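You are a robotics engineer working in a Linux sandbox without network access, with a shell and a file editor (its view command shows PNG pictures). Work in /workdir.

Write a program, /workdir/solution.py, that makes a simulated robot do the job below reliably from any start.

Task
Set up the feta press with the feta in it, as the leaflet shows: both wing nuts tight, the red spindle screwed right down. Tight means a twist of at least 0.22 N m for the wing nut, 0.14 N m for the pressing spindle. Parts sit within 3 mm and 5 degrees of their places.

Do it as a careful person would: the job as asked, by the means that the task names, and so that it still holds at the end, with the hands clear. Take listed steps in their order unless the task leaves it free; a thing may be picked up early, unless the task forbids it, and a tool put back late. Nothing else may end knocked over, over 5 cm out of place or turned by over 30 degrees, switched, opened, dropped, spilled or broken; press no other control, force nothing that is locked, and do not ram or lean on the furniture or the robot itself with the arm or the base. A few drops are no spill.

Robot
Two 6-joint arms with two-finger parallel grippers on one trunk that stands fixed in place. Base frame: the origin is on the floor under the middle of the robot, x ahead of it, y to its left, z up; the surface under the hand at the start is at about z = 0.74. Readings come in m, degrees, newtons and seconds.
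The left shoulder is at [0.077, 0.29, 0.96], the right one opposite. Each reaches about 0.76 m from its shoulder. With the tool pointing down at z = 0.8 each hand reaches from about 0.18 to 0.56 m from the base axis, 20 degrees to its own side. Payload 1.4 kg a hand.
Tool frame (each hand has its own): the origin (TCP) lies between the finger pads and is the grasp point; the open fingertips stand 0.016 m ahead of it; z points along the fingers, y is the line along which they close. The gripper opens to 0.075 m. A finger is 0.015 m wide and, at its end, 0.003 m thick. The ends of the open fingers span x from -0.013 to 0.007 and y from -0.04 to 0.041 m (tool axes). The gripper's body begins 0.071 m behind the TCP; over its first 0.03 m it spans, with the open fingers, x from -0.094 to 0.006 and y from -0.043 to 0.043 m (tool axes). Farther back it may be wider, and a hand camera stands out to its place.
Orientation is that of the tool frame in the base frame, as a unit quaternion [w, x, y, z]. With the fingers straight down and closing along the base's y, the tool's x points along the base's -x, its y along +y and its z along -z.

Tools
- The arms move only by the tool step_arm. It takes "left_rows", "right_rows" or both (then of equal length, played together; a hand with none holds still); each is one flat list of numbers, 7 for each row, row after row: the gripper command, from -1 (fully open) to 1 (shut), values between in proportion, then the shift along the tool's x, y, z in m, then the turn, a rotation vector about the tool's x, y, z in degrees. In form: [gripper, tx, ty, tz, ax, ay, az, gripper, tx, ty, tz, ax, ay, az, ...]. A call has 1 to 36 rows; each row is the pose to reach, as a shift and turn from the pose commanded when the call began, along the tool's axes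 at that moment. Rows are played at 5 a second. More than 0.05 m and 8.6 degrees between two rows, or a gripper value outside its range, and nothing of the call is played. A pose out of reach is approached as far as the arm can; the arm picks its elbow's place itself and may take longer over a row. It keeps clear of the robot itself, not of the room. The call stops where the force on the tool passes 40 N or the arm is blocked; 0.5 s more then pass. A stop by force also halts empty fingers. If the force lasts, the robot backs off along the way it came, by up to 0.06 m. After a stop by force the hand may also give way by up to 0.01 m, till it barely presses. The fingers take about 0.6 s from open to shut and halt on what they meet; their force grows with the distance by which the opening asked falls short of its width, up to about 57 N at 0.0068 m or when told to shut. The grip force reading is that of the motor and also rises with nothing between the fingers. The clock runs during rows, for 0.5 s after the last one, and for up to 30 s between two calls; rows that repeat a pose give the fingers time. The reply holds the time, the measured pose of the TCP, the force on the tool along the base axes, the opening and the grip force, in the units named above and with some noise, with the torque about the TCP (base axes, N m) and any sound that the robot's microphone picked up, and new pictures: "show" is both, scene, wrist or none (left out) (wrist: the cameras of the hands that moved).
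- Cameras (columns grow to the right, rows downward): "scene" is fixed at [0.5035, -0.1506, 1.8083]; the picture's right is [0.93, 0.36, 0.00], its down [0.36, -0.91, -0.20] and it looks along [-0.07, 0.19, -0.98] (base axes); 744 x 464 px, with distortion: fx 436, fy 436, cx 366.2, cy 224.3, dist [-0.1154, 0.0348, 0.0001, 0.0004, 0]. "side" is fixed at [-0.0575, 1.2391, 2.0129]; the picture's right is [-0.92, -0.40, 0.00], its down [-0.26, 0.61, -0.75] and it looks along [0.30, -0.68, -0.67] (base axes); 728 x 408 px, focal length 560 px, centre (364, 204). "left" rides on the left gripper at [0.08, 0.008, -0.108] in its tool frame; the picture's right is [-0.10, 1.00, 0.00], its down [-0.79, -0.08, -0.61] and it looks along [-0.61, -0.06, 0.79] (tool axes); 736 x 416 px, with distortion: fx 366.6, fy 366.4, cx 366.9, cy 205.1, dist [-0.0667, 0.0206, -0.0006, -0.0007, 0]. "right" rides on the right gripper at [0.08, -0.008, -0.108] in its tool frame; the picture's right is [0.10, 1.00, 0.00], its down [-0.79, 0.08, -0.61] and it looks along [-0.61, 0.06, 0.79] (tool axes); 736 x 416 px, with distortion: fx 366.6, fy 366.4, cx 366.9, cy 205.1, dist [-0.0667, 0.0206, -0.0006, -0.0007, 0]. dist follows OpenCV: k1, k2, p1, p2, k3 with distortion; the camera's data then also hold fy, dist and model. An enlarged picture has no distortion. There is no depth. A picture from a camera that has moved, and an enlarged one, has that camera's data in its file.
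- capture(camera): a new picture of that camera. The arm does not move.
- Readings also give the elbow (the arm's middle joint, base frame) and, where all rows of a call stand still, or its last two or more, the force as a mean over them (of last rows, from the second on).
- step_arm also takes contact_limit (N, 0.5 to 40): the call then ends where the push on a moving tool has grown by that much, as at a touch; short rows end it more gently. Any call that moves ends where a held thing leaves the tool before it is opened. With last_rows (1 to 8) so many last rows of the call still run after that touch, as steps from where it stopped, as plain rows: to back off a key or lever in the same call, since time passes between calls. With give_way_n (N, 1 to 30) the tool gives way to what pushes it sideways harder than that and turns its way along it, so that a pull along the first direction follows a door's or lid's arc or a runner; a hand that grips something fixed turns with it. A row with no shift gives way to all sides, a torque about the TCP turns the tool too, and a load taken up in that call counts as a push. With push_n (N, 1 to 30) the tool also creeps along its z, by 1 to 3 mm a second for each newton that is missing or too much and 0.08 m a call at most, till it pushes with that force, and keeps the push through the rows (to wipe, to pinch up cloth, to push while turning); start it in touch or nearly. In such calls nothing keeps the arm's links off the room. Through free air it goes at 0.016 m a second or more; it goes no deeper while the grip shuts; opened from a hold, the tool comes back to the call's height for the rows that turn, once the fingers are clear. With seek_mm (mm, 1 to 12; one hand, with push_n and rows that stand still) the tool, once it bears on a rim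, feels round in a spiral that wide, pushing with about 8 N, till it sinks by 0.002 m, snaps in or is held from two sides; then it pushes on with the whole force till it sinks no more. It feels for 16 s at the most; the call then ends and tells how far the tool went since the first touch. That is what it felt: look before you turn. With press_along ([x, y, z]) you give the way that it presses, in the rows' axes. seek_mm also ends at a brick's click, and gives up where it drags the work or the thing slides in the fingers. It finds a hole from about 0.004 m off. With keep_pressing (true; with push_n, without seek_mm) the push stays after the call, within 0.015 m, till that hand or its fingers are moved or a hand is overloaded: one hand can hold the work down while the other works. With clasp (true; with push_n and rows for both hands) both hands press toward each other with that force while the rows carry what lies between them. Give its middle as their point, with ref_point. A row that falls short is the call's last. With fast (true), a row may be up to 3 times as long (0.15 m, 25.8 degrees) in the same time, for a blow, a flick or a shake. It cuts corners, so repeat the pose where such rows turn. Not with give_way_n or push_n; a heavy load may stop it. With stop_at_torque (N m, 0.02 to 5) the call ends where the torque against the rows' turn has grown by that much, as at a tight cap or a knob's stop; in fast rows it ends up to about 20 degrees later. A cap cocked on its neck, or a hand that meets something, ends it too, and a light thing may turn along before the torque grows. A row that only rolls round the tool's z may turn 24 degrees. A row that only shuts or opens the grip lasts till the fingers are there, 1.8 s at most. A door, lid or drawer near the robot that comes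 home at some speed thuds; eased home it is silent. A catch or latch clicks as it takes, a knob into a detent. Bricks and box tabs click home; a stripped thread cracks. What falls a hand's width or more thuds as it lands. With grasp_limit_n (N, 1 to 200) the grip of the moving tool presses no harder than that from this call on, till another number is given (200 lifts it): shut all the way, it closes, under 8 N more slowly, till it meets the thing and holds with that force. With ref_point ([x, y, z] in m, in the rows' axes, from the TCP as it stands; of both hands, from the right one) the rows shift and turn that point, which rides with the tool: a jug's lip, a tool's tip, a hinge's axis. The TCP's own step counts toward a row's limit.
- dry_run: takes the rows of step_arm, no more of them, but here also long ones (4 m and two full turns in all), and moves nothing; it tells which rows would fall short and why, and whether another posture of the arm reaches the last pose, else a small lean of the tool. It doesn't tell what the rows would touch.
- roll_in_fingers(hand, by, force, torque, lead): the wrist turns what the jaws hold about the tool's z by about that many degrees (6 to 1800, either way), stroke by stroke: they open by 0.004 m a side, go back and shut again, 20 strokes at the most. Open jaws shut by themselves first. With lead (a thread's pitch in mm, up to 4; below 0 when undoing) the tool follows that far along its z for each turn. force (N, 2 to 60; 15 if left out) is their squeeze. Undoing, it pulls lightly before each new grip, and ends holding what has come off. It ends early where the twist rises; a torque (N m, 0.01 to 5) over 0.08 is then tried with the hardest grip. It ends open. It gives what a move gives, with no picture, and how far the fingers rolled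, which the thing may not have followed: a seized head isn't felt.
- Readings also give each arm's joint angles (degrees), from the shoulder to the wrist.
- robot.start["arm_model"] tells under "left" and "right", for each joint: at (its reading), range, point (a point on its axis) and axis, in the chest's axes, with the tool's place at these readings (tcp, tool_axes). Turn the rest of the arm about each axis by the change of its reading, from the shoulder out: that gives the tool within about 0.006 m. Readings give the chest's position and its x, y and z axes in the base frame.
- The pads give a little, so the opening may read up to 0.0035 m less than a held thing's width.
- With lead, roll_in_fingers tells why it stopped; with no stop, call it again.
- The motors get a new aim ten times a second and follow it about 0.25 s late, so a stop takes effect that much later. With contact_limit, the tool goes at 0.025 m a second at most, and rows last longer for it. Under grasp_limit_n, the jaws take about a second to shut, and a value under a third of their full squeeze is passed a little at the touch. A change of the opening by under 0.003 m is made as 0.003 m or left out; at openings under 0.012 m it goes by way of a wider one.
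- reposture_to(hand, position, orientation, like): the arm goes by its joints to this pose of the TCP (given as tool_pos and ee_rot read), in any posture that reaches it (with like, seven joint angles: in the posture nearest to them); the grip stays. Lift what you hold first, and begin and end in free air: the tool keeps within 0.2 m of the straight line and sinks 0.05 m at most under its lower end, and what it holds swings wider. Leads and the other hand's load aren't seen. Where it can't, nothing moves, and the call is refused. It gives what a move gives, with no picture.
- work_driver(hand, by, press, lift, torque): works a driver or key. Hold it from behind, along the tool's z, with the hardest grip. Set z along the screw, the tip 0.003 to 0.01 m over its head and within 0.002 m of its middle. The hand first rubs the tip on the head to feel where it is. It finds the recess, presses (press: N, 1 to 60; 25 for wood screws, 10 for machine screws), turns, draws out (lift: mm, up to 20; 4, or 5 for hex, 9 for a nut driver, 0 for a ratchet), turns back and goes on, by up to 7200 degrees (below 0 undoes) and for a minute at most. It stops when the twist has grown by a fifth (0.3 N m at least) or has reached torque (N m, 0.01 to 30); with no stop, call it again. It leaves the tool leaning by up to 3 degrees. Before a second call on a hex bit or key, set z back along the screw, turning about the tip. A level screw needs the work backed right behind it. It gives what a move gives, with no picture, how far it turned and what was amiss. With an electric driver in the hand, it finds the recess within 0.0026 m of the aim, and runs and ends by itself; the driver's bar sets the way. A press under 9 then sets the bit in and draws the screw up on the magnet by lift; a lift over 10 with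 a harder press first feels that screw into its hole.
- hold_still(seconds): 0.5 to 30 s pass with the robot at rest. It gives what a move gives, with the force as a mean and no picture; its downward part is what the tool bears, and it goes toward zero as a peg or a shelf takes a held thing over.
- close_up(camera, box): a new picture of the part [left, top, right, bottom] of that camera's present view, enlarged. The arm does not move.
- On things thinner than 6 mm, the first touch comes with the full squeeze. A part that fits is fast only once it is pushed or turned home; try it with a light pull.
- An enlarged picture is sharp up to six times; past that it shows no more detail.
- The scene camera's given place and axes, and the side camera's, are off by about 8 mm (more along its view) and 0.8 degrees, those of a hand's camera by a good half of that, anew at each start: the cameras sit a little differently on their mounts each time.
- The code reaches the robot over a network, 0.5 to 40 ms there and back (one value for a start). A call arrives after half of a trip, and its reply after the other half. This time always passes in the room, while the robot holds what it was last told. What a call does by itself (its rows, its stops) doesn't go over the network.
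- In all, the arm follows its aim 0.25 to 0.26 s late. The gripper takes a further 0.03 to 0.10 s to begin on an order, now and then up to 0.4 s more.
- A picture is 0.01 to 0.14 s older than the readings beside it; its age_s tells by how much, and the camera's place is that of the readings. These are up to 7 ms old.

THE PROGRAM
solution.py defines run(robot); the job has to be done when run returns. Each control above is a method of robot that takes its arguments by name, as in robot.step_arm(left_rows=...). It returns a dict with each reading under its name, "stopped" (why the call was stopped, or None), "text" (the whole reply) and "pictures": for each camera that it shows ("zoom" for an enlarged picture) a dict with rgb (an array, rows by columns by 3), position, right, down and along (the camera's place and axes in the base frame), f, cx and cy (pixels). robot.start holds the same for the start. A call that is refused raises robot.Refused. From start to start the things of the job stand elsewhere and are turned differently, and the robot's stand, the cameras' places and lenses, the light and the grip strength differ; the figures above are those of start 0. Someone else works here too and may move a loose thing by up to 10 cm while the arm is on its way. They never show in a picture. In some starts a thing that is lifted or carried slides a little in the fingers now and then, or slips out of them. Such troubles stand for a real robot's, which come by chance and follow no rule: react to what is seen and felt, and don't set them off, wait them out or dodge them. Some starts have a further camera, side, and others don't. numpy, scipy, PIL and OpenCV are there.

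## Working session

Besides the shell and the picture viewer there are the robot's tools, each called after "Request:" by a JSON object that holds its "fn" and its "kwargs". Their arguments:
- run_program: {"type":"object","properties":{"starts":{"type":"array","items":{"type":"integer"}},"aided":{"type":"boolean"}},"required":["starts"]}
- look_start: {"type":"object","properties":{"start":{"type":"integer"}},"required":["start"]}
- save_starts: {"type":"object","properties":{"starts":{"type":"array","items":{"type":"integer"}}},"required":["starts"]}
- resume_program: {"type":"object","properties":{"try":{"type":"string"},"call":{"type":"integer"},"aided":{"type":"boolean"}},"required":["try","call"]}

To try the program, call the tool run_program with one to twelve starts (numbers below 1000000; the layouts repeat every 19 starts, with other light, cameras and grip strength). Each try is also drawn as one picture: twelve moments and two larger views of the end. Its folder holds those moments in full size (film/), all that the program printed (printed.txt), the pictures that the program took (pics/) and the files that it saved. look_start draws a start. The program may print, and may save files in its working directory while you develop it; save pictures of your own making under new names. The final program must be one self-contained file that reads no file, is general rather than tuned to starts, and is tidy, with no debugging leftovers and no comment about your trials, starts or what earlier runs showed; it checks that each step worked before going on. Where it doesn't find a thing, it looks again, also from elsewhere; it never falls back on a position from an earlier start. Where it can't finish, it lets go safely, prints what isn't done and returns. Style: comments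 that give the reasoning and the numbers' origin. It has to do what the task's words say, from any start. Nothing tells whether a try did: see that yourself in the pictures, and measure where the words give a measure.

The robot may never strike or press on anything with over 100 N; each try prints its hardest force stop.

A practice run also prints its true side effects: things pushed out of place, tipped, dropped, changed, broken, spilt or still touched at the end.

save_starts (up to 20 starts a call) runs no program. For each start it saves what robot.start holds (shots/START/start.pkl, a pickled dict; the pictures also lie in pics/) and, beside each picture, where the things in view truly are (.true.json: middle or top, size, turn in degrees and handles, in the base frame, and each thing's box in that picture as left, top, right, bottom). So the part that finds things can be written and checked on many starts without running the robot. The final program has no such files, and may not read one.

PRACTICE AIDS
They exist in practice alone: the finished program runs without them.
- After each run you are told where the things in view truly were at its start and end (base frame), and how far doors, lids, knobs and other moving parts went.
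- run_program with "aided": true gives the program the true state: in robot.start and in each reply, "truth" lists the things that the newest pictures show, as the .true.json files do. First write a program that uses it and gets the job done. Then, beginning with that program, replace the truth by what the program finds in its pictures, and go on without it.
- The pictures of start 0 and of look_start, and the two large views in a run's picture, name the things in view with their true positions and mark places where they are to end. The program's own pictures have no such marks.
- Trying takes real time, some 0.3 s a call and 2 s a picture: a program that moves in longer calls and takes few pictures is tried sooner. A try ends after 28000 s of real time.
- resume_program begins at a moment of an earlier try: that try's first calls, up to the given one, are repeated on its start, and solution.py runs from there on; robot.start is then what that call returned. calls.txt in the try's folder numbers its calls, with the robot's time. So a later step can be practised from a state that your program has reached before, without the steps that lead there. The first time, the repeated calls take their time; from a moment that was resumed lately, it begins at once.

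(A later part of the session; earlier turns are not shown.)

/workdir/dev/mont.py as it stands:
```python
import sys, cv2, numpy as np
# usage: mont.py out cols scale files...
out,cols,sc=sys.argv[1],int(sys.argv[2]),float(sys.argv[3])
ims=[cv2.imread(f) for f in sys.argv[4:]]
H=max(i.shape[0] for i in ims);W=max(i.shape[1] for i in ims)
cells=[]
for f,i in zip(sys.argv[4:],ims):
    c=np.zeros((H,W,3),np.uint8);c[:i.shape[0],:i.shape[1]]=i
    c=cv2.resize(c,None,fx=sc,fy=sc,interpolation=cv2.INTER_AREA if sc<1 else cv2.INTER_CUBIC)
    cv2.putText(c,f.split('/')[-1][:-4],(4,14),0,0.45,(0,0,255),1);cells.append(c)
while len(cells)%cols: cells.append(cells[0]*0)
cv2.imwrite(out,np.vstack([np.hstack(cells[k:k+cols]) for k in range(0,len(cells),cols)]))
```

```bash
cd /workdir; grep -n "centre_mould" runs/038_start95/log.txt; n=$(grep "centre_mould" runs/038_start95/log.txt | head -1 | awk '{print $1}'); dev/lg 038_start95 $n $((n+45)) 200 | grep -v "see \(tray\|drain\|base\|plate\)"
```

```text
532: 259  375.0 >> centre_mould
 259 375.0 see mould left f366 True [0.85 0.92 n189] [0.85 0.92 n189] d [0. 0. 0.4 -0. -0. -0.1]
 259 375.0 EST dra[1.5, -3.6, 27.3, -0.1] mou[1.9, -0.2, 34.5, -0.2] pla[1.7, -0.1, 72.8, -0.5] tra[0.7, -2.8, 23.5, 0.2] fet[1.4, -0.3, 34.4, -0.3]
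 259 375.0 TRU tra[1.0, 0.2, 33.0]+0 dra[0.0, 0.0, 42.0]-1 mou[1.0, 0.2, 61.0]-1 fet[3.3, -1.4, 54.0]-1 pla[0.0, 0.0, 89.0]-1
 259 375.0 >> centre_mould
 259 375.0 leg mould left grasp [2.1 0. 51.7] z [-0.26, 0.0, -0.97] y [-0.0, -1.0, -0.0] direct cpu 0.0
 259 375.0 >> take left mould 
 259 375.0 route rows 28 cpu 0.0
 260 381.9 step l 28 p [367.5 122.5 902.7] q [-31 14 105 43 6 -20] w31.3 g0 F [0.69, -0.74, 0.0] M [0.0, 0.0, 0.03] 
 261 381.9 see mould left f366 True [0.82 1.00 n156] [0.83 0.94 n156] d [-1. 0.2 0.3 0. 0.1 -0.]
 262 384.0 step l 1 {'grasp_limit_n': 200} p [367.7 121.6 904.9] q [-31 14 105 44 6 -20] w75.1 g0 F [-0.52, 0.11, -0.18] M [0.0, -0.03, 0.0] 
 263 385.2 step l 3 p [371.2 120.7 850.4] q [-30 20 110 33 5 -20] w75.1 g0 F [-0.8, 0.3, 0.1] M [0.0, 0.01, -0.02] 
 263 385.2 steer miss [-0.4 -0.9 -0.4 -0. 0.3 0.2]
 264 385.2 see mould left f366 True [0.83 0.90 n256] [0.83 0.90 n256] d [-2.2 0.3 0.1 -0. -0.3 0.1]
 265 386.6 step l 2 p [371.6 120.5 846.3] q [-31 20 111 32 5 -19] w75.1 g0 F [-0.7, 0.7, -0.1] M [-0.01, 0.02, -0.02] 
 265 386.6 steer miss [0.2 -0.6 0.5 -0.3 -0.3 0.]
 266 388.2 step l 2 {'contact_limit': 5} p [377. 121.3 826.7] q [-30 23 112 28 5 -19] w75.1 g0 F [-0.7, -0.9, 0.1] M [-0.02, 0.05, 0.03] 
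 267 389.1 step l 2 p [376.5 120.9 826.6] q [-30 23 112 28 5 -19] w75.1 g0 F [0.7, 0.1, -0.2] M [-0.01, 0.01, -0.02] 
 267 389.1 steer miss [0. 0.7 0. -0. 0.2 0.2]
 268 390.3 step l 1 {'grasp_limit_n': 30} p [376.2 120.8 826.1] q [-30 23 112 28 5 -19] w65.6 g27 F [0.11, -0.19, 0.77] M [0.01, 0.02, 0.02] 
 269 391.2 step l 2 p [376.1 120.8 827.9] q [-30 23 112 29 5 -19] w65.6 g27 F [0.6, 0.5, -1.7] M [0.01, -0.03, -0.01] 
 270 391.2 see mould left f366 True [0.80 0.86 n268] [0.80 0.86 n268] d [-0.1 -0.1 0.2 -0. -0.1 0.]
 270 391.2 taken [-0.5 -0.1 -0.5 0. -0.2 -0.]
 270 391.2 >> line_up left 
 271 392.4 step l 2 p [378.1 120.5 827.5] q [-30 24 111 29 5 -19] w65.6 g27 F [-0.8, -0.4, -1.0] M [-0.03, 0.04, 0.03] 
 272 393.3 step l 2 p [378.5 120.6 827.] q [-30 24 111 29 5 -19] w65.6 g27 F [-0.9, 0.6, -1.2] M [0.03, 0.06, -0.02] 
 273 394.2 step l 2 p [379.9 120.6 826.5] q [-30 24 110 29 5 -19] w65.6 g27 F [-3.2, 0.5, 0.8] M [0.05, 0.0, 0.03] 
 274 395.1 step l 2 p [379.9 120.2 826.4] q [-30 24 111 29 5 -19] w65.6 g27 F [-1.3, 0.1, 2.4] M [0.08, -0.1, 0.03] 
 274 395.1 steer miss [-0.9 0.5 -0.5 0.1 0.1 0.1]
 275 395.1 see mould left f366 True [0.81 0.85 n266] [0.81 0.85 n266] d [-0. 0. 0. 0. 0. 0.]
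 275 395.1 aim [-4.2 0.7 1.2 0.2 0.1 0.1] stray 4.3 infingers [-0.5 -0.1 -0.5 -0. -0.2 -0.]
 276 396.6 step l 2 p [381.6 119.8 826.8] q [-30 24 110 29 5 -19] w65.6 g27 F [-3.4, 0.6, 1.0] M [0.01, 0.04, 0.04] 
 277 397.5 step l 2 p [382. 120.1 827.1] q [-30 25 109 30 5 -19] w65.6 g27 F [-3.1, -0.5, 2.6] M [0.12, -0.12, 0.02] 
 278 398.4 step l 2 p [382.3 120.2 827.2] q [-30 25 110 30 5 -19] w65.6 g27 F [-1.7, 0.3, 2.9] M [0.09, -0.13, 0.07] 
 279 399.4 step l 2 p [381.7 119.4 826.7] q [-30 25 110 30 5 -19] w65.6 g28 F [-2.8, 0.3, 2.0] M [-0.04, -0.03, 0.07] 
 279 399.4 steer miss [-1.6 -0.1 -0.2 0.4 0.3 -0.2]
 280 399.4 see mould left f366 True [0.82 0.87 n267] [0.82 0.87 n267] d [0. 0. 0. 0. -0. 0.]
 280 399.4 aim [-3.5 0.7 1.3 0.5 -0.1 0.1] stray 3.7 infingers [-0.5 -0.1 -0.5 -0. -0.2 -0.]
 281 400.9 step l 2 p [382.4 120.3 826.6] q [-30 25 109 30 5 -18] w65.6 g27 F [-7.0, 1.5, 3.6] M [0.07, -0.15, 0.09] 
 282 401.9 step l 2 p [383. 120.9 827.] q [-29 25 109 30 4 -18] w65.6 g27 F [-7.2, 1.2, 5.0] M [0.14, -0.18, 0.09] 
 283 402.8 step l 2 p [383.6 121.5 827.] q [-29 25 109 30 5 -18] w65.6 g27 F [-4.7, 0.2, 7.1] M [0.17, -0.21, 0.09] 
 284 403.7 step l 2 p [383.4 120.6 826.7] q [-30 25 109 30 5 -18] w65.6 g27 F [-7.3, 2.0, 7.6] M [0.13, -0.16, 0.16] 
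 284 403.7 steer miss [-1.7 1.4 -0.2 0.4 0.4 -0.1]
 285 403.7 see mould left f366 True [0.82 0.83 n271] [0.82 0.84 n271] d [0. 0. 0. -0. -0. -0.]
 285 403.7 aim [-3.4 0.8 1.5 0.4 0.3 -0.3] stray 3.7 infingers [-0.5 -0. -0.5 -0. -0.3 -0.]
 286 405.2 step l 2 p [383.4 120.2 826.9] q [-29 25 109 30 5 -18] w65.6 g27 F [-6.8, 1.1, 7.7] M [0.21, -0.23, 0.11] 
 287 406.2 step l 2 p [383.6 120.5 826.8] q [-29 25 109 30 4 -18] w65.6 g27 F [-8.1, 0.6, 9.2] M [0.25, -0.29, 0.06] 
 288 407.1 step l 2 p [383.9 120.8 827.1] q [-29 25 109 30 5 -18] w65.6 g27 F [-9.2, 2.5, 8.3] M [0.21, -0.2, 0.1] 
 289 408.0 step l 2 p [384.1 120.9 827.2] q [-29 25 109 30 5 -18] w65.6 g27 F [-8.0, 1.8, 8.0] M [0.21, -0.19, 0.1] 
 289 408.0 steer miss [-2.3 1. 0.3 0.2 0.5 -0.]
 290 408.0 see mould left f366 True [0.81 0.83 n271] [0.81 0.83 n271] d [0.1 0. 0. 0. -0.1 0.]
 290 408.0 aim [-3.2 0.5 1.8 0.2 0.3 -0.2] stray 3.4 infingers [-0.6 -0. -0.5 -0. -0.4 -0.]
 290 408.0 >> release left 
 291 409.5 step l 1 p [412.6 109.1 830.3] q [-29 25 109 23 6 -18] w72.8 g0 F [-2.05, 0.97, 1.89] M [0.01, 0.03, 0.02] 
 292 410.4 step l 2 p [403.3 112.1 864.6] q [-30 19 108 29 6 -18] w72.8 g0 F [0.2, -0.1, -0.3] M [-0.01, -0.02, -0.02] 
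 293 410.4 see mould left f366 True [0.80 0.79 n153] [0.80 0.79 n153] d [-1.1 -0.7 0.7 0.1 -0.1 -0.8]
 293 410.4 EST dra[1.1, -3.3, 27.3, -0.1] mou[0.6, 0.9, 34.5, -0.8] pla[-2.8, 1.3, 70.8, -0.5] tra[0.3, -2.5, 23.5, 0.2] fet[1.4, -0.3, 34.4, -0.3]
 293 410.4 TRU tra[-1.0, -0.2, 33.0]+0 dra[-3.1, 0.5, 42.0]+0 mou[-3.3, 1.4, 61.0]-1 fet[-3.0, -0.5, 54.0]-1 pla[-4.1, 0.3, 89.0]-1
 293 410.4 CHECKPOINT tube1 after call 293
 293 410.4 >> stack tube 
 293 410.4 leg tube left grasp [0. 0. 84.] z [0.0, 0.0, -1.0] y [1.0, 0.0, 0.0] direct cpu 1.0
 293 410.4 >> take left tube 
 293 410.4 route rows 19 cpu 0.0
 294 416.4 step l 19 p [534.5 439. 910.8] q [12 50 48 79 0 103] w72.8 g0 F [-2.47, -0.2, -0.18] M [0.02, -0.01, 0.03] 
 295 416.4 see tube left f366 True [0.84 0.99 n150] d [-0.2 0.1 -0.4 0.1 0.2 0.4]
 295 416.4 see tube left f366 True [0.85 0.89 n149] [0.85 0.96 n149] d [0. -0.8 -0.2 -0. 0.1 -2.6]
 296 416.4 see tube left f1161 True [0.69 0.94 n148] d [-0. 0. 0.2 0.1 0. 0.5]
 297 417.8 step l 1 {'grasp_limit_n': 200} p [533.3 439.6 908.8] q [12 51 48 79 0 103] w32.0 g0 F [0.0, -0.32, 0.18] M [-0.04, 0.04, 0.0] 
 298 418.9 step l 3 p [538.3 440.8 863.6] q [12 51 57 69 0 105] w32.0 g0 F [1.9, 0.3, 0.2] M [0.01, 0.01, 0.01] 
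 299 419.8 step l 2 p [536.1 442.5 858.6] q [12 51 59 68 1 105] w32.0 g0 F [2.7, 1.0, -0.3] M [0.0, 0.01, 0.02] 
 299 419.8 steer miss [-0.4 0.5 -2.4 0.2 0.3 -0.]
 300 419.8 see tube left f366 True [0.84 0.99 n149] [0.84 0.99 n149] d [0.2 0.6 -0.1 0.1 -0.1 0.5]
 301 419.8 see tube left f943 True [0.76 0.98 n149] d [0.1 0.3 0.4 0.1 -0. -0.6]
 302 421.1 step l 2 p [536.9 442.7 857.] q [12 51 59 67 1 105] w32.0 g0 F [2.6, -0.3, 0.7] M [-0.02, 0.0, -0.01] 
 302 421.1 steer miss [0.2 0.4 1. -0.1 0.1 -0.1]
 303 422.7 step l 2 {'contact_limit': 5} p [537. 441.5 839.6] q [12 51 63 63 1 106] w32.0 g0 F [0.2, 0.6, 0.7] M [-0.01, -0.02, 0.0] 
 304 423.6 step l 2 p [536.9 442.5 835.5] q [12 51 63 62 1 105] w32.0 g0 F [0.6, -0.4, -0.8] M [0.0, 0.0, 0.02] 
 304 423.6 steer miss [0.3 0.3 -0.5 0.1 -0.2 -0.1]
```

```bash
cd /workdir; dev/lg 038_start105 1040 1104 230 | grep -v "see \(tray\|drain\|base\|plate\|mould\|tube\|bar\)" | grep -v "route rows"
```

```text
1040 1520.0 see spindle right f817 True [0.54 0.99 n268] d [-0.2 -0.2 0.6 0.1 0.2 0.3]
1041 1521.2 step r 1 {'grasp_limit_n': 200} p [494.3 -312.2 857.] q [4 41 78 63 1 -94] w17.6 g0 F [0.24, -0.04, 0.45] M [-0.01, 0.01, -0.02] 
1042 1522.4 step r 3 p [491.3 -315. 808.4] q [4 44 84 54 0 -94] w17.6 g0 F [-0.3, -0.3, 0.7] M [-0.01, 0.04, 0.01] 
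1042 1522.4 steer miss [-0.4 -0. 1.2 -0. -0.2 0.5]
1043 1522.4 see spindle right f366 True [0.66 1.00 n259] [0.67 1.00 n256] d [0.4 1.2 0. -0.1 -0. -0.2]
1044 1522.4 see spindle right f716 True [0.53 0.99 n260] d [-0.1 -0.1 0.3 0.1 0.1 0.1]
1045 1523.7 step r 2 p [491.1 -315.2 801.7] q [4 45 84 54 0 -94] w17.6 g0 F [-0.9, -0.1, -0.7] M [-0.01, 0.0, -0.01] 
1046 1524.6 step r 2 p [492.3 -314.3 801.4] q [4 45 84 53 0 -93] w17.6 g0 F [-0.7, 0.1, 0.0] M [0.0, 0.01, 0.0] 
1046 1524.6 steer miss [0.4 0. -0.8 -0.2 -0.1 -0.4]
1047 1526.1 step r 2 {'contact_limit': 5} p [492.6 -314.4 782.9] q [4 47 85 50 0 -93] w17.6 g0 F [0.1, -0.6, 0.3] M [0.02, 0.01, 0.03] 
1048 1527.0 step r 2 p [490.7 -314.6 781.2] q [4 47 86 50 1 -93] w17.6 g0 F [0.8, 0.4, -0.1] M [0.01, 0.04, -0.03] 
1049 1528.0 step r 2 p [491.1 -314.6 781.1] q [4 47 85 50 1 -93] w17.6 g0 F [-1.1, -0.4, 0.0] M [-0.01, -0.07, 0.0] 
1050 1528.9 step r 2 p [493.9 -314. 783.] q [4 47 85 50 0 -93] w17.6 g0 F [-0.8, -0.5, 1.4] M [0.0, -0.07, 0.02] 
1051 1529.8 step r 2 p [491.2 -313.8 782.] q [4 47 85 50 1 -94] w17.6 g0 F [-0.2, -0.9, 1.0] M [-0.01, 0.0, -0.01] 
1051 1529.8 steer miss [-0.7 0.5 -0.2 0.1 0.3 0.3]
1052 1530.8 step r 1 {'grasp_limit_n': 60} p [490.8 -313.9 781.8] q [4 47 85 50 1 -94] w10.3 g59 F [1.0, 0.29, 0.64] M [-0.01, 0.01, 0.02] 
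1053 1531.7 step r 2 p [491. -314.1 805.6] q [4 45 83 54 0 -93] w10.3 g59 F [-0.1, 0.1, -0.8] M [0.0, 0.0, 0.02] 
1054 1531.7 see spindle right f366 True [0.68 0.99 n207] [0.68 0.99 n206] d [0.8 0.8 -0.6 -0.7 -1. -0.8]
1055 1531.7 see spindle right f649 True [0.50 1.00 n213] d [0. 0.1 -0.3 -0.2 -0.2 0.]
1055 1531.7 taken [-0.1 -0.9 0.5 1.1 1. 0.8]
1055 1531.7 leg spindle right grasp [-0.3 8.9 31.3] z [-0.02, -1.0, -0.02] y [-1.0, 0.02, 0.01] via [429.1 -293.3 773.1] cpu 3.9
1055 1531.7 >> hover right 
1056 1537.8 step r 7 p [417.9 -323.5 808.5] q [2 34 102 47 2 -72] w10.3 g59 F [1.0, 0.22, -0.89] M [0.02, 0.02, 0.03] 
1057 1537.8 see spindle right f366 True [0.68 1.00 n217] [0.69 1.00 n203] d [-0. -0. 0.1 0.2 -0.1 -0.1]
1058 1537.8 see spindle right f649 True [0.51 1.00 n218] d [0. 0. -0.2 -0.1 -0. 0.]
1058 1537.8 aim [-1.3 -0.4 26.4 0.2 -0.1 -0.] stray 1.4 infingers [-0.2 -0.9 0.5 1.2 0.9 0.9]
1058 1537.8 >> set_down right 
1059 1539.1 step r 2 p [420.7 -323.2 787.3] q [2 37 103 44 2 -71] w10.3 g59 F [-0.5, 0.9, -0.2] M [0.01, 0.02, 0.01] 
1059 1539.1 steer miss [1.5 -0.2 1.1 0.1 -0.2 -0.1]
1060 1540.0 step r 2 {'contact_limit': 3} p [419.9 -323.1 783.3] q [2 37 103 43 2 -71] w10.3 g59 F [0.3, -0.9, -0.2] M [0.02, 0.03, 0.01] 
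1060 1540.0 >> release right 
1061 1541.0 step r 1 p [419.9 -323.1 783.3] q [2 37 103 43 2 -71] w17.4 g0 F [0.1, -0.06, 0.42] M [0.02, 0.04, -0.02] 
1062 1541.9 step r 2 p [419.4 -324.6 820.7] q [2 33 101 50 2 -72] w17.4 g0 F [0.5, -0.1, -0.6] M [-0.03, -0.01, 0.01] 
1063 1541.9 see spindle right f366 True [0.63 1.00 n258] [0.64 1.00 n251] d [0.5 -0.7 0. -1. -0.9 -0.7]
1064 1541.9 see spindle right f742 True [0.55 0.99 n255] d [-0.5 0.2 -0.2 -0.2 0.2 0.5]
1064 1541.9 leg spindle right grasp [0. 7.8 60.5] z [0.0, -0.87, -0.5] y [1.0, 0.0, 0.0] direct cpu 4.3
1064 1541.9 >> take right spindle 
1065 1554.2 step r 35 p [405.1 -368.9 853.3] q [-30 31 107 50 29 75] w17.4 g0 F [0.68, -0.27, -0.03] M [-0.01, 0.01, 0.03] 
1066 1554.2 see spindle right f366 True [0.72 0.99 n229] [0.73 0.99 n228] d [-1.2 -0.5 -0.5 -0.3 0.2 0.5]
1067 1554.2 see spindle right f851 True [0.64 0.99 n229] d [-0.1 0. 0.6 0.2 -0.1 0.1]
1068 1555.6 step r 1 {'grasp_limit_n': 200} p [406.4 -369.5 853.7] q [-30 31 106 50 29 76] w60.9 g0 F [0.2, 0.05, 0.17] M [0.04, -0.01, 0.01] 
1069 1556.8 step r 3 p [406.9 -363.7 802.3] q [-29 38 109 41 29 76] w60.9 g0 F [-0.6, 1.3, 0.9] M [-0.01, 0.04, 0.04] 
1069 1556.8 steer miss [0.3 -0.7 -1.5 0.1 0. -0.1]
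1070 1556.8 see spindle right f366 True [0.77 0.99 n214] [0.76 0.98 n214] d [-0.2 -0. 0.3 -0.3 0.1 0.2]
1071 1556.8 see spindle right f686 True [0.66 1.00 n220] d [-0.1 -0. 0.2 -0.1 0.2 -0.]
1072 1558.0 step r 2 p [407.7 -359.7 801.2] q [-29 38 109 41 29 76] w60.9 g0 F [-0.2, 0.3, -0.1] M [0.01, 0.02, -0.02] 
1073 1559.0 step r 2 p [406.8 -360.4 799.7] q [-29 37 110 40 29 76] w60.9 g0 F [0.7, -0.2, -1.3] M [0.02, 0.01, -0.03] 
1073 1559.0 steer miss [-0.8 0.3 -0.4 0. 0. -0.2]
1074 1560.5 step r 2 {'contact_limit': 5} p [412.1 -352.3 783.6] q [-27 40 110 36 29 78] w60.9 g0 F [0.1, -0.6, -0.1] M [-0.02, 0.01, -0.01] 
1075 1561.4 step r 2 p [411.4 -352.1 783.] q [-27 40 110 36 29 78] w60.9 g0 F [-1.0, 0.4, 0.5] M [0.0, -0.02, -0.02] 
1075 1561.4 steer miss [0.6 -0.5 0.5 -0.1 -0. 0.1]
1076 1562.9 step r 1 {'grasp_limit_n': 60} p [411.5 -351.9 783.1] q [-27 40 110 36 29 78] w46.6 g58 F [-0.7, 0.36, 1.06] M [0.0, -0.01, 0.0] 
1077 1563.8 step r 2 p [409.8 -350.9 806.2] q [-27 36 110 40 29 78] w46.6 g59 F [-0.4, -0.2, -1.5] M [-0.01, -0.01, 0.01] 
1078 1563.8 see spindle right f366 True [0.66 1.00 n196] [0.66 1.00 n189] d [0. 0.7 1.2 1.8 0.3 0.2]
1078 1563.8 taken [1. -0.2 -0.4 0.7 1.8 0.2]
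1078 1563.8 leg spindle right grasp [-0.1 8.9 60.9] z [0.01, -0.88, -0.47] y [1.0, 0.01, 0.0] direct cpu 3.6
1078 1563.8 >> hover right 
1079 1575.3 step r 34 p [475.8 62.3 950.9] q [27 56 42 64 63 -75] w46.6 g58 F [-1.3, -0.45, -0.61] M [0.0, 0.0, 0.0] 
1080 1575.3 see spindle right f366 True [0.65 0.94 n198] [0.68 0.94 n193] d [-0.2 0.3 -0.4 0.3 0.2 -0.5]
1080 1575.3 aim [126.9 0.3 24.8 3.4 -4.6 -0.6] stray 126.9 infingers [1.1 -0.1 0. 1.2 1.5 0.5]
1081 1579.0 step r 13 p [352.1 65.9 953.6] q [36 29 88 39 60 -62] w46.6 g59 F [0.41, 0.01, -0.33] M [0.02, -0.01, 0.0] 
1082 1579.0 see spindle right f366 True [0.63 0.93 n198] [0.67 0.93 n192] d [0.1 -0.2 -0. -0.3 -0.1 -0.2]
1082 1579.0 aim [-1.8 0.6 26.8 0.2 -0. 0.2] stray 2.0 infingers [1.3 -0.1 -0.2 1.4 1.8 0.6]
1082 1579.0 >> line_up right 
1083 1580.1 step r 2 p [353. 66.2 935.5] q [36 30 90 35 60 -61] w46.6 g59 F [-0.6, 0.4, 0.5] M [-0.03, 0.01, -0.02] 
1084 1581.0 step r 2 p [353.9 65.7 932.7] q [35 31 90 35 59 -61] w46.6 g58 F [-0.4, 0.1, 0.1] M [0.04, 0.0, 0.0] 
1085 1582.0 step r 2 p [354.6 65.9 933.3] q [35 31 90 35 59 -61] w46.6 g59 F [-1.4, -0.4, -0.5] M [0.0, 0.0, 0.0] 
1086 1582.9 step r 2 p [355.1 65.2 934.4] q [35 31 89 36 59 -62] w46.6 g59 F [-0.8, -0.5, -0.1] M [-0.03, 0.0, -0.02] 
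1086 1582.9 steer miss [1.1 -0.3 0.6 -0.1 -0.3 0.2]
1087 1582.9 see spindle right f366 True [0.65 0.93 n196] [0.68 0.93 n197] d [-0.3 0.5 -0. 0.3 0.2 -0.2]
1087 1582.9 aim [2.6 -0.6 7.2 -0. -0. 0.2] stray 2.7 infingers [1.1 -0.1 0.3 1.5 1.5 0.8]
1088 1584.2 step r 2 p [352.4 65.8 931.1] q [36 31 90 36 59 -62] w46.6 g59 F [2.3, 0.7, -0.4] M [0.01, 0.0, 0.01] 
1089 1585.1 step r 2 p [353. 66. 934.2] q [36 30 91 34 59 -61] w46.6 g59 F [-0.4, -0.3, -0.8] M [-0.03, 0.02, -0.03] 
1090 1586.0 step r 2 p [352.6 65.8 934.7] q [36 30 91 34 59 -61] w46.6 g60 F [1.8, -0.2, -0.5] M [0.02, 0.02, -0.01] 
1091 1587.0 step r 2 p [352.6 65.2 936.1] q [36 30 90 36 59 -62] w46.6 g59 F [-0.3, -0.1, -0.7] M [0.0, 0.03, -0.01] 
1091 1587.0 steer miss [-0.4 -0.4 2.2 -0.2 -0. 0.]
1092 1587.0 see spindle right f366 True [0.65 0.93 n196] [0.68 0.93 n199] d [-0.1 0.4 -0.1 0. -0.2 -0.7]
1092 1587.0 aim [-0.6 0. 9.2 -0.2 -0.3 -0.6] stray 1.2 infingers [0.9 -0.1 0.7 2.2 1.5 0.9]
1093 1588.7 step r 2 {'contact_limit': 4} p [351.4 65.6 924.9] q [36 31 91 34 60 -62] w46.6 g59 F [-0.8, 0.1, -0.3] M [-0.02, 0.01, 0.0] STOP stopped in row 1 (right hand): touch; the commanded pose now lies on the row's line, as 
1094 1589.7 step r 2 {'contact_limit': 4} p [351.8 66.7 924.9] q [36 31 91 34 60 -62] w46.6 g59 F [-0.6, -0.2, 0.6] M [0.0, -0.01, 0.03] STOP stopped in row 2 (right hand): touch; the commanded pose now lies on the row's line, as 
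1095 1589.7 see spindle right f366 True [0.68 0.93 n182] [0.69 0.93 n178] d [-0. 0.4 -0. -0. -0.2 -0.5]
1095 1589.7 aim [-1.6 1.7 -2.4 0.3 -0. -0.9] stray 2.4 infingers [0.8 -0.2 1.1 2.7 1.6 1.]
1096 1595.2 step r 23 {'push_n': 3} p [345.1 86.9 924.7] q [68 46 65 68 -63 87] w46.6 g58 F [-0.9, -2.1, 2.7] M [0.04, 0.02, -0.01] 
1097 1596.1 step r 1 p [343.3 85.6 920.7] q [68 46 66 67 -63 86] w59.6 g0 F [-0.42, 0.36, 1.3] M [0.01, -0.04, 0.02] 
1097 1596.1 text: heard: thud
1097 1596.1 ### stroke roll -62..86 lean 63 z 122.9 False
1098 1597.1 step r 2 p [310.9 97.4 940.6] q [72 49 55 83 -62 95] w59.6 g0 F [-0.1, -2.2, -0.5] M [0.04, 0.0, 0.04] 
1098 1597.1 text: heard: thud
1098 1597.1 >> screw_down spindle 
1099 1603.9 step r 31 p [91.2 -562.6 999.1] q [-82 5 95 80 -1 -1] w59.6 g0 F [-0.02, -0.13, 0.25] M [0.01, 0.03, 0.01] 
1099 1603.9 text: heard: thud, thud
1100 1609.3 step l 24 p [348.9 73.7 1006.5] q [-33 17 79 80 0 -97] w59.4 g0 F [-0.53, 0.28, -0.39] M [-0.04, 0.01, -0.03] 
1101 1609.3 see spindle left f366 False [0.31 0.22 n195] [0.32 0.20 n191] d [0. 0. -0. -0. 0. -0.]
1102 1609.3 see spindle left f1030 False [0.25 0.23 n188] [0.25 0.23 n188] d [0. 0. -0. -0. 0. -0.]
1102 1609.3 !! screw_down the spindle isn't where it was
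1102 1609.3 TROUBLE the spindle isn't where it was
1102 1609.3 >> recover 
1102 1609.3 >> find_again spindle 
1102 1609.3 >> find_on_press spindle
1103 1613.0 step l 12 p [287.7 66.1 955.7] q [-42 15 93 68 0 -55] w59.4 g0 F [1.09, -0.75, 0.47] M [0.01, -0.01, -0.02] 
1104 1613.0 see spindle left f366 False [0.39 0.27 n221] [0.44 0.22 n175] d [0. -0. -0. -0. -0. 0.]
```

```bash
cd /workdir; grep -v "joints allow" runs/038_start95/log.txt | awk '$1>=245 && $1<=276' | grep -v "step\|steer\|route" | sed -e 's/  */ /g' -e 's/\[ /[/g' | cut -c1-170; ls runs/038_start95/ov | awk -F_ '$1>=259 && $1<=276' | tr '\n' ' '
```

```text
 246 363.5 see base left f366 True [0.80 0.88 n180] [0.80 0.88 n180] d [-0.5 -0.7 0.3 -0. 0.1 0.1] sd [0.2 0.2 0.3 0.2 0.2 0.1]
 246 363.5 see drain left f366 True [0.58 1.00 n119] d [-0.1 -0.2 -0.1 0. 0. 0.1] sd [0.2 0.1 0.4 0.3 0.3 0.2]
 246 363.5 see tray left f366 True [0.62 0.64 n168] d [0. 0.1 -0.3 0. -0.1 -0.1] sd [0.1 0.1 0.3 0.3 0.2 0.1]
 246 363.5 see mould left f366 True [0.85 0.98 n60] d [0.1 0. 0.1 -0.1 0.1 -0. ] sd [0.2 0.2 0.3 0.2 0.2 0.1]
 246 363.5 see plate left f366 True [0.78 0.88 n200] [0.68 0.88 n199] d [-0.6 0.3 -0.4 0.5 0.8 0.1] sd [0.2 0.2 0.3 0.4 0.4 0.2]
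 246 363.5 aim [-0.4 0.9 21.4 0.6 0.9 0. ] stray 1.0 infingers [0.8 -0.6 -1.1 0.5 0.8 0.1]
 251 367.7 see base left f366 True [0.80 0.84 n193] [0.80 0.84 n191] d [0.3 -0.6 0.1 -0. 0. 0.1] sd [0.2 0.2 0.3 0.2 0.2 0.1]
 251 367.7 see drain left f366 True [0.58 0.98 n122] d [-0.1 -0.1 -0.1 -0. -0. 0.1] sd [0.2 0.1 0.3 0.3 0.2 0.1]
 251 367.7 see tray left f366 True [0.64 0.50 n170] d [0. -0. -0.2 0.1 -0. -0.1] sd [0.1 0.1 0.3 0.2 0.2 0.1]
 251 367.7 see mould left f366 True [0.85 0.95 n60] d [-0. 0. 0.1 -0. 0. 0. ] sd [0.2 0.2 0.3 0.2 0.2 0.1]
 251 367.7 see plate left f366 True [0.77 0.85 n199] [0.66 0.85 n202] d [-0.2 0. 0.1 0.1 0.5 0.1] sd [0.2 0.2 0.3 0.4 0.4 0.2]
 251 367.7 aim [-0.5 1.5 22.1 0.5 0.6 0.3] stray 1.8 infingers [0.6 -0.7 -1.3 1. 0.4 0.1]
 255 371.0 see base left f366 True [0.79 0.86 n189] [0.79 0.86 n190] d [0.3 -0.1 0.4 -0. 0. 0. ] sd [0.2 0.2 0.2 0.2 0.2 0.1]
 255 371.0 see tray left f366 True [0.64 0.40 n169] d [-0. -0.2 -0.2 0.1 0. -0.3] sd [0.2 0.1 0.3 0.2 0.2 0.1]
 255 371.0 see drain left f366 True [0.58 0.86 n117] d [-0.2 -0.6 -0.2 -0.3 0.1 0.4] sd [0.1 0.1 0.3 0.3 0.2 0.1]
 255 371.0 see mould left f366 True [0.85 0.86 n60] d [-0.1 0.2 0.1 -0.2 0. 0. ] sd [0.2 0.2 0.3 0.2 0.2 0.1]
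 255 371.0 see plate left f366 True [0.78 0.89 n199] [0.71 0.89 n198] d [0. 0. -0.2 0.1 -0.1 -0. ] sd [0.2 0.2 0.3 0.4 0.4 0.2]
 255 371.0 aim [-0.5 0.2 21. 0.1 -0.2 0. ] stray 0.6 infingers [0.6 -0.7 -1. 1. 0.5 0.2]
 256 373.2 >> release left 
 259 375.0 see mould left f366 True [0.85 0.92 n189] [0.85 0.92 n189] d [0. 0. 0.4 -0. -0. -0.1] sd [0.3 0.3 0.3 0.3 0.2 0.2]
 259 375.0 see base left f366 True [0.80 0.88 n231] d [-0.2 -0.2 0.3 -0. 0. 0. ] sd [0.2 0.2 0.3 0.2 0.2 0.1]
 259 375.0 see tray left f366 True [0.71 0.56 n159] d [0.5 1.7 0. -0.1 0. -0.9] sd [0.2 0.2 0.3 0.3 0.2 0.2]
 259 375.0 see drain left f366 True [0.59 0.77 n103] d [0.2 3.5 0. 0.1 -0. 0.3] sd [0.2 0.2 0.3 0.3 0.2 0.2]
 259 375.0 see plate left f366 True [0.78 0.94 n224] [0.79 0.94 n221] d [0.2 -0.1 -2.3 -0. 0.2 -0.4] sd [0.2 0.2 0.4 0.3 0.3 0.3]
 259 375.0 EST dra[1.5, -3.6, 27.3, -0.1] mou[1.9, -0.2, 34.5, -0.2] pla[1.7, -0.1, 72.8, -0.5] tra[0.7, -2.8, 23.5, 0.2] fet[1.4, -0.3, 34.4, -0.3]
 259 375.0 TRU tra[1.0, 0.2, 33.0]+0 dra[0.0, 0.0, 42.0]-1 mou[1.0, 0.2, 61.0]-1 fet[3.3, -1.4, 54.0]-1 pla[0.0, 0.0, 89.0]-1
 259 375.0 >> centre_mould
 259 375.0 leg mould left grasp [2.1 0. 51.7] z [-0.26, 0.0, -0.97] y [-0.0, -1.0, -0.0] direct cpu 0.0
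 259 375.0 >> take left mould 
 261 381.9 see plate left f366 True [0.77 0.88 n182] [0.77 0.88 n183] d [3.4 -0.3 -2.8 -0.4 -0.2 0.5] sd [0.5 0.2 0.5 0.3 0.4 0.3]
 261 381.9 see base left f366 True [0.74 1.00 n201] d [-2.9 0.9 1.1 0.1 0.6 -0.1] sd [0.4 0.2 0.4 0.1 0.2 0.2]
 261 381.9 see mould left f366 True [0.82 1.00 n156] [0.83 0.94 n156] d [-1. 0.2 0.3 0. 0.1 -0. ] sd [0.4 0.3 0.3 0.2 0.2 0.2]
 264 385.2 see plate left f366 True [0.62 0.69 n191] [0.63 0.68 n187] d [2.4 -1.3 -1.5 0.1 -0.1 0.1] sd [0.5 0.2 0.3 0.3 0.3 0.2]
 264 385.2 see base left f366 True [0.66 1.00 n129] d [-1.1 0.5 0.7 -0. 0.2 -0.3] sd [0.3 0.2 0.2 0.1 0.1 0.1]
 264 385.2 see mould left f366 True [0.83 0.90 n256] [0.83 0.90 n256] d [-2.2 0.3 0.1 -0. -0.3 0.1] sd [0.3 0.2 0.2 0.2 0.2 0.2]
 270 391.2 see mould left f366 True [0.80 0.86 n268] [0.80 0.86 n268] d [-0.1 -0.1 0.2 -0. -0.1 0. ] sd [0.3 0.4 0.2 0.5 0.2 0.2]
 270 391.2 taken [-0.5 -0.1 -0.5 0. -0.2 -0. ]
 270 391.2 >> line_up left 
 275 395.1 see plate left f366 True [0.49 0.58 n191] [0.50 0.57 n192] d [4.7 -0.8 -0.5 0.1 0. 0.2] sd [0.4 0.2 0.3 0.2 0.3 0.2]
 275 395.1 see base left f366 True [0.58 1.00 n80] d [0.7 0.2 0.2 -0.1 0. -0.1] sd [0.3 0.2 0.2 0.1 0.1 0.1]
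 275 395.1 see mould left f366 True [0.81 0.85 n266] [0.81 0.85 n266] d [-0. 0. 0. 0. 0. 0.] sd [0.3 0.4 0.2 0.4 0.2 0.2]
 275 395.1 aim [-4.2 0.7 1.2 0.2 0.1 0.1] stray 4.3 infingers [-0.5 -0.1 -0.5 -0. -0.2 -0. ]
0259_mould.jpg 0259_plate.jpg 0261_mould.jpg 0261_plate.jpg 0264_mould.jpg 0264_plate.jpg 0270_mould.jpg 0275_mould.jpg 0275_plate.jpg 
```

```bash
cd /workdir/dev/src; sed -n 95,289p p40_world.py
```

```text
        self.kind, self.shape, self.local, self.parent = kind, SHAPES.get(kind), local, parent
        self.index, self.tried = world.grow(cov, self), []  # tried: the grasps on it that haven't ended well

    @property
    def T(self):
        return self.local if self.parent is None else self.parent.T @ self.local

    def slopes(self, n):
        """How the filter's n unknowns move this thing."""
        J = np.zeros((6, n)) if self.parent is None else self.parent.slopes(n)
        J[:, self.index] = about(-self.T[:3, 3]) @ turned(np.eye(3) if self.parent is None else self.parent.T[:3, :3])
        return J

    def correct(self, d):
        self.local = nudge(self.local, d)


class Arm:
    """The true tool pose is the read one with: an offset in each joint, a sag of each joint by its
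    torque, a shift of the whole arm, a small rest that is new in each posture, and the play in the
    swing joint's gears, by which it lags behind its motor."""
    REST = np.r_[np.full(3, 0.7 * MM), np.full(3, 0.25 * DEG), 0.05 * DEG]
    PLAY = 0.12  # degrees to either side, as the hand's camera shows after moves to and fro

    def __init__(self, world, hand, reply):
        self.hand, self.world, self.parent = hand, world, None
        self.grip, self.held, self.pinch, self.asked = -1.0, None, 0.0, None  # pinch: the opening with which it took hold
        self.errors, self.lag = np.r_[np.zeros(6), np.array([0, 0, 0, 0.4, 0, 0]) * DEG, np.zeros(10)], 0.0
        sigmas = np.r_[np.array([1, 1, 1, 3, 2, 3, 0, 0.2, 0.2, 0.4, 0.4, 0.2]) * DEG, [0.008] * 3, self.REST]
        self.index = world.grow(np.diag(sigmas ** 2), self)
        self.read = None
        self.note(reply)
        self.camera = Thing(world, hand, inv(self.read) @ Picture(reply["pictures"][hand]).told, spread(4.5, 0.35), self)

    def note(self, reply):
        w, x, y, z = reply[self.hand + "_ee_rot"]
        read = pose(reply[self.hand + "_tool_pos"], Rotation.from_quat([x, y, z, w]).as_matrix())
        q = joints(self.hand, read)
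        if self.read is not None:
            moved, swung = gap(self.read, read), q[0] - self.q[0]
            self.lag = np.clip(self.lag - swung, -self.PLAY, self.PLAY)
            keep = np.exp(-np.r_[[np.linalg.norm(moved[:3]) / 0.2 + np.linalg.norm(moved[3:]) / (60 * DEG)] * 6, abs(swung) / self.PLAY])
            rest, P = self.index[15:], self.world.P
            self.errors[15:] *= keep
            P[rest] *= keep[:, None]
            P[:, rest] *= keep
            P[rest, rest] += (1 - keep ** 2) * self.REST ** 2
        self.read, self.q = read, q
        self.width, self.squeeze = reply[self.hand + "_gripper_width"], reply[self.hand + "_gripper_force"]
        self.force = np.array(reply.get(self.hand + "_mean force", reply[self.hand + "_wrist_force"]))
        self.correct(0)

    def bent(self, q):
        """By how many degrees the joints truly stand past these readings."""
        bent = (self.errors[:6] + self.errors[6:12] * weight_torques(*forward(self.hand, q))) / DEG
        bent[0] += self.lag + self.errors[21] / DEG
        return bent

    def true(self, q):
        return nudge(shifted(forward(self.hand, q + self.bent(q))[0], self.errors[12:15]), self.errors[15:21])

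    def aim(self, T):
        """The joint readings at which the tool truly is at T. A swing of under 0.04 degrees (0.3 mm) isn't
        worth crossing the play for."""
        q = joints(self.hand, shifted(nudge(T, -self.errors[15:21]), -self.errors[12:15]))
        q = q - self.bent(q - self.bent(q))
        swing = q[0] - self.q[0]
        q[0] += self.lag + np.sign(swing) * self.PLAY if abs(swing) > 0.04 else -swing
        return q

    def aims(self, tools):
        """The same to a degree, for many poses at once."""
        return joints(self.hand, tools - np.pad(self.errors[12:15, None], ((0, 1), (3, 0)))) - self.bent(np.array([0, 30, 70, 65, 0, 0]))

    def correct(self, d):
        self.errors = self.errors + d
        self.T = self.true(self.q)

    def slopes(self, n):
        T, points, axes = forward(self.hand, self.q + self.bent(self.q))
        turns = np.c_[np.cross(points + self.errors[12:15], axes), axes].T
        J = np.zeros((6, n))
        J[:, self.index] = np.c_[turns, turns * weight_torques(T, points, axes), np.eye(6)[:, :3], about(-self.T[:3, 3]), turns[:, 0]]
        return J


class World:
    FLOOR = spread(0.1, 0.08)  # what one fit is good for at best, given the shapes' own errors

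    def __init__(self, start):
        self.P, self.members = np.zeros((0, 0)), []
        self.arms = {hand: Arm(self, hand, start) for hand in HANDS}
        self.scene = Thing(self, "scene", Picture(start["pictures"]["scene"]).told, spread((7, 7, 12), 0.6))
        self.things, self.base = [], None
        self.edge = 0.15  # x of the table's front edge; it can't be nearer than the robot's own beam

    def grow(self, cov, member):
        n = len(self.P)
        self.P = np.pad(self.P, (0, len(cov)))
        self.P[n:, n:] = cov
        self.members.append(member)
        return np.arange(n, len(self.P))

    def add(self, kind, T, cov):
        self.things.append(Thing(self, kind, T, cov))
        return self.things[-1]

    def all(self, *kinds):
        return [t for t in self.things if t.kind in kinds]

    def group(self, thing):
        """The thing and what rides on it."""
        return [thing] + [t for t in self.things if t.parent is thing]

    def loosen(self, thing, cov):
        """The thing may have moved on its parent by this much (in the room's axes)."""
        R = turned(np.eye(3) if thing.parent is None else thing.parent.T[:3, :3])
        self.P[np.ix_(thing.index, thing.index)] += R.T @ cov @ R

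    def reset(self, thing, T, cov, parent=None):
        """Forgets where the thing was."""
        self.P[thing.index] = self.P[:, thing.index] = 0
        thing.parent, thing.local = parent, T if parent is None else inv(parent.T) @ T
        self.loosen(thing, cov)

    def attach(self, thing, parent, cov):
        """From now on the thing moves with this parent."""
        n, T, before = len(self.P), thing.T, thing.slopes(len(self.P))
        thing.parent, thing.local = parent, T if parent is None else inv(parent.T) @ T
        after = thing.slopes(n)
        own = after[:, thing.index].copy()
        after[:, thing.index] = 0
        F = np.eye(n)
        F[thing.index] = np.linalg.solve(own, before - after)
        self.P = F @ self.P @ F.T
        self.loosen(thing, cov)

    def relative(self, thing, other):
        """How the unknowns nudge the thing as seen from the other (or from the room)."""
        n = len(self.P)
        return about(thing.T[:3, 3]) @ (thing.slopes(n) - (0 if other is None else other.slopes(n)))

    def doubt(self, thing, other=None):
        J = self.relative(thing, other)
        return J @ self.P @ J.T + spread(0.05, 0.05)

    def learn(self, J, info, pull):
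        """Takes in a measurement of J @ unknowns, given as its information and information vector."""
        gain = self.P @ J.T @ np.linalg.inv(np.eye(len(J)) + info @ J @ self.P @ J.T)
        d = gain @ pull
        self.P = self.P - gain @ info @ J @ self.P
        self.P = (self.P + self.P.T) / 2
        for member in self.members:
            member.correct(d[member.index])

    def accept(self, thing, camera, fit):
        damp = np.linalg.inv(np.eye(6) + fit.info @ self.FLOOR)
        self.learn(self.relative(thing, camera), damp @ fit.info, damp @ fit.pull)

    def tie(self, thing, other, T, cov):
        """Takes in that the thing, as seen from the other, is at T."""
        info = np.linalg.inv(cov)
        self.learn(self.relative(thing, other), info, info @ gap(thing.T, T))

    def blockers(self, thing, camera):
        found = [(t.shape, t.T, 0.7 * MM) for t in self.things if t is not thing and t.kind not in FLAT]
        for arm in self.arms.values():
            own = arm is camera.parent
            found += [(RAIL if own and s is PALM else s, T, (0.7 if own else 4) * MM) for s, T in gripper(arm.T, arm.width)]
        return found

    def ground(self, points):
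        """The height of the table or board under each point."""
        height = np.full(points.shape[:-1], TABLE)
        for board in self.all("green board", "white board"):
            height[(np.abs(apply(inv(board.T), points)[..., :2]) < board.shape.points.max(0)[:2]).all(-1)] = TABLE + BOARD
        return height

    def settle(self, kind, T):
        """The pose, let down and tipped as it would come to rest, and by how much that is in doubt: much
        where a board's edge or the bar's cradles decide it."""
        shape = SHAPES[kind]
        if kind in ON_TABLE:
            return shifted(T, (TABLE - T[2, 3]) * Z), spread(0, 0)
        if kind == "bar":
            return shifted(T, (self.ground(T[None, :3, 3])[0] + CRADLED - T[2, 3]) * Z), spread((0, 0, 5), (1.5, 1.5, 0))
        middle, arms = apply(T, shape.middle), (shape.cloud - shape.middle) @ T[:3, :3].T
        arms = arms[arms[:, 2] < arms[:, 2].min() + 4 * MM]
        ground = self.ground(middle + arms)
        tips = np.array(list(itertools.product(np.arange(-20, 21, 2), repeat=2)) if np.ptp(ground) else [(0, 0)]) * DEG
        heights = (ground - arms[:, 2] * np.cos(np.linalg.norm(tips, axis=1))[:, None] - np.sin(tips) @ (arms[:, [1, 0]] * [1, -1]).T).max(1)
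        best = np.argmin(heights + 1e-3 * np.linalg.norm(tips, axis=1))
        R = Rotation.from_rotvec(np.r_[tips[best], 0]).as_matrix() @ T[:3, :3]
        doubtful = tips[best].any() or np.ptp(self.ground(middle + ring(8 * MM, 0, n=4)))
        return pose(np.r_[middle[:2], heights[best]] - R @ shape.middle, R), spread((0, 0, 1.5), (3, 3, 0)) * bool(doubtful)
```

```bash
cd /workdir/runs/038_start95/ov; python3 ../../../dev/mont.py /tmp/m.png 2 0.9 0259_mould.jpg 0259_plate.jpg 0261_mould.jpg 0261_plate.jpg 0264_mould.jpg 0264_plate.jpg
```

```text
(no output)
```

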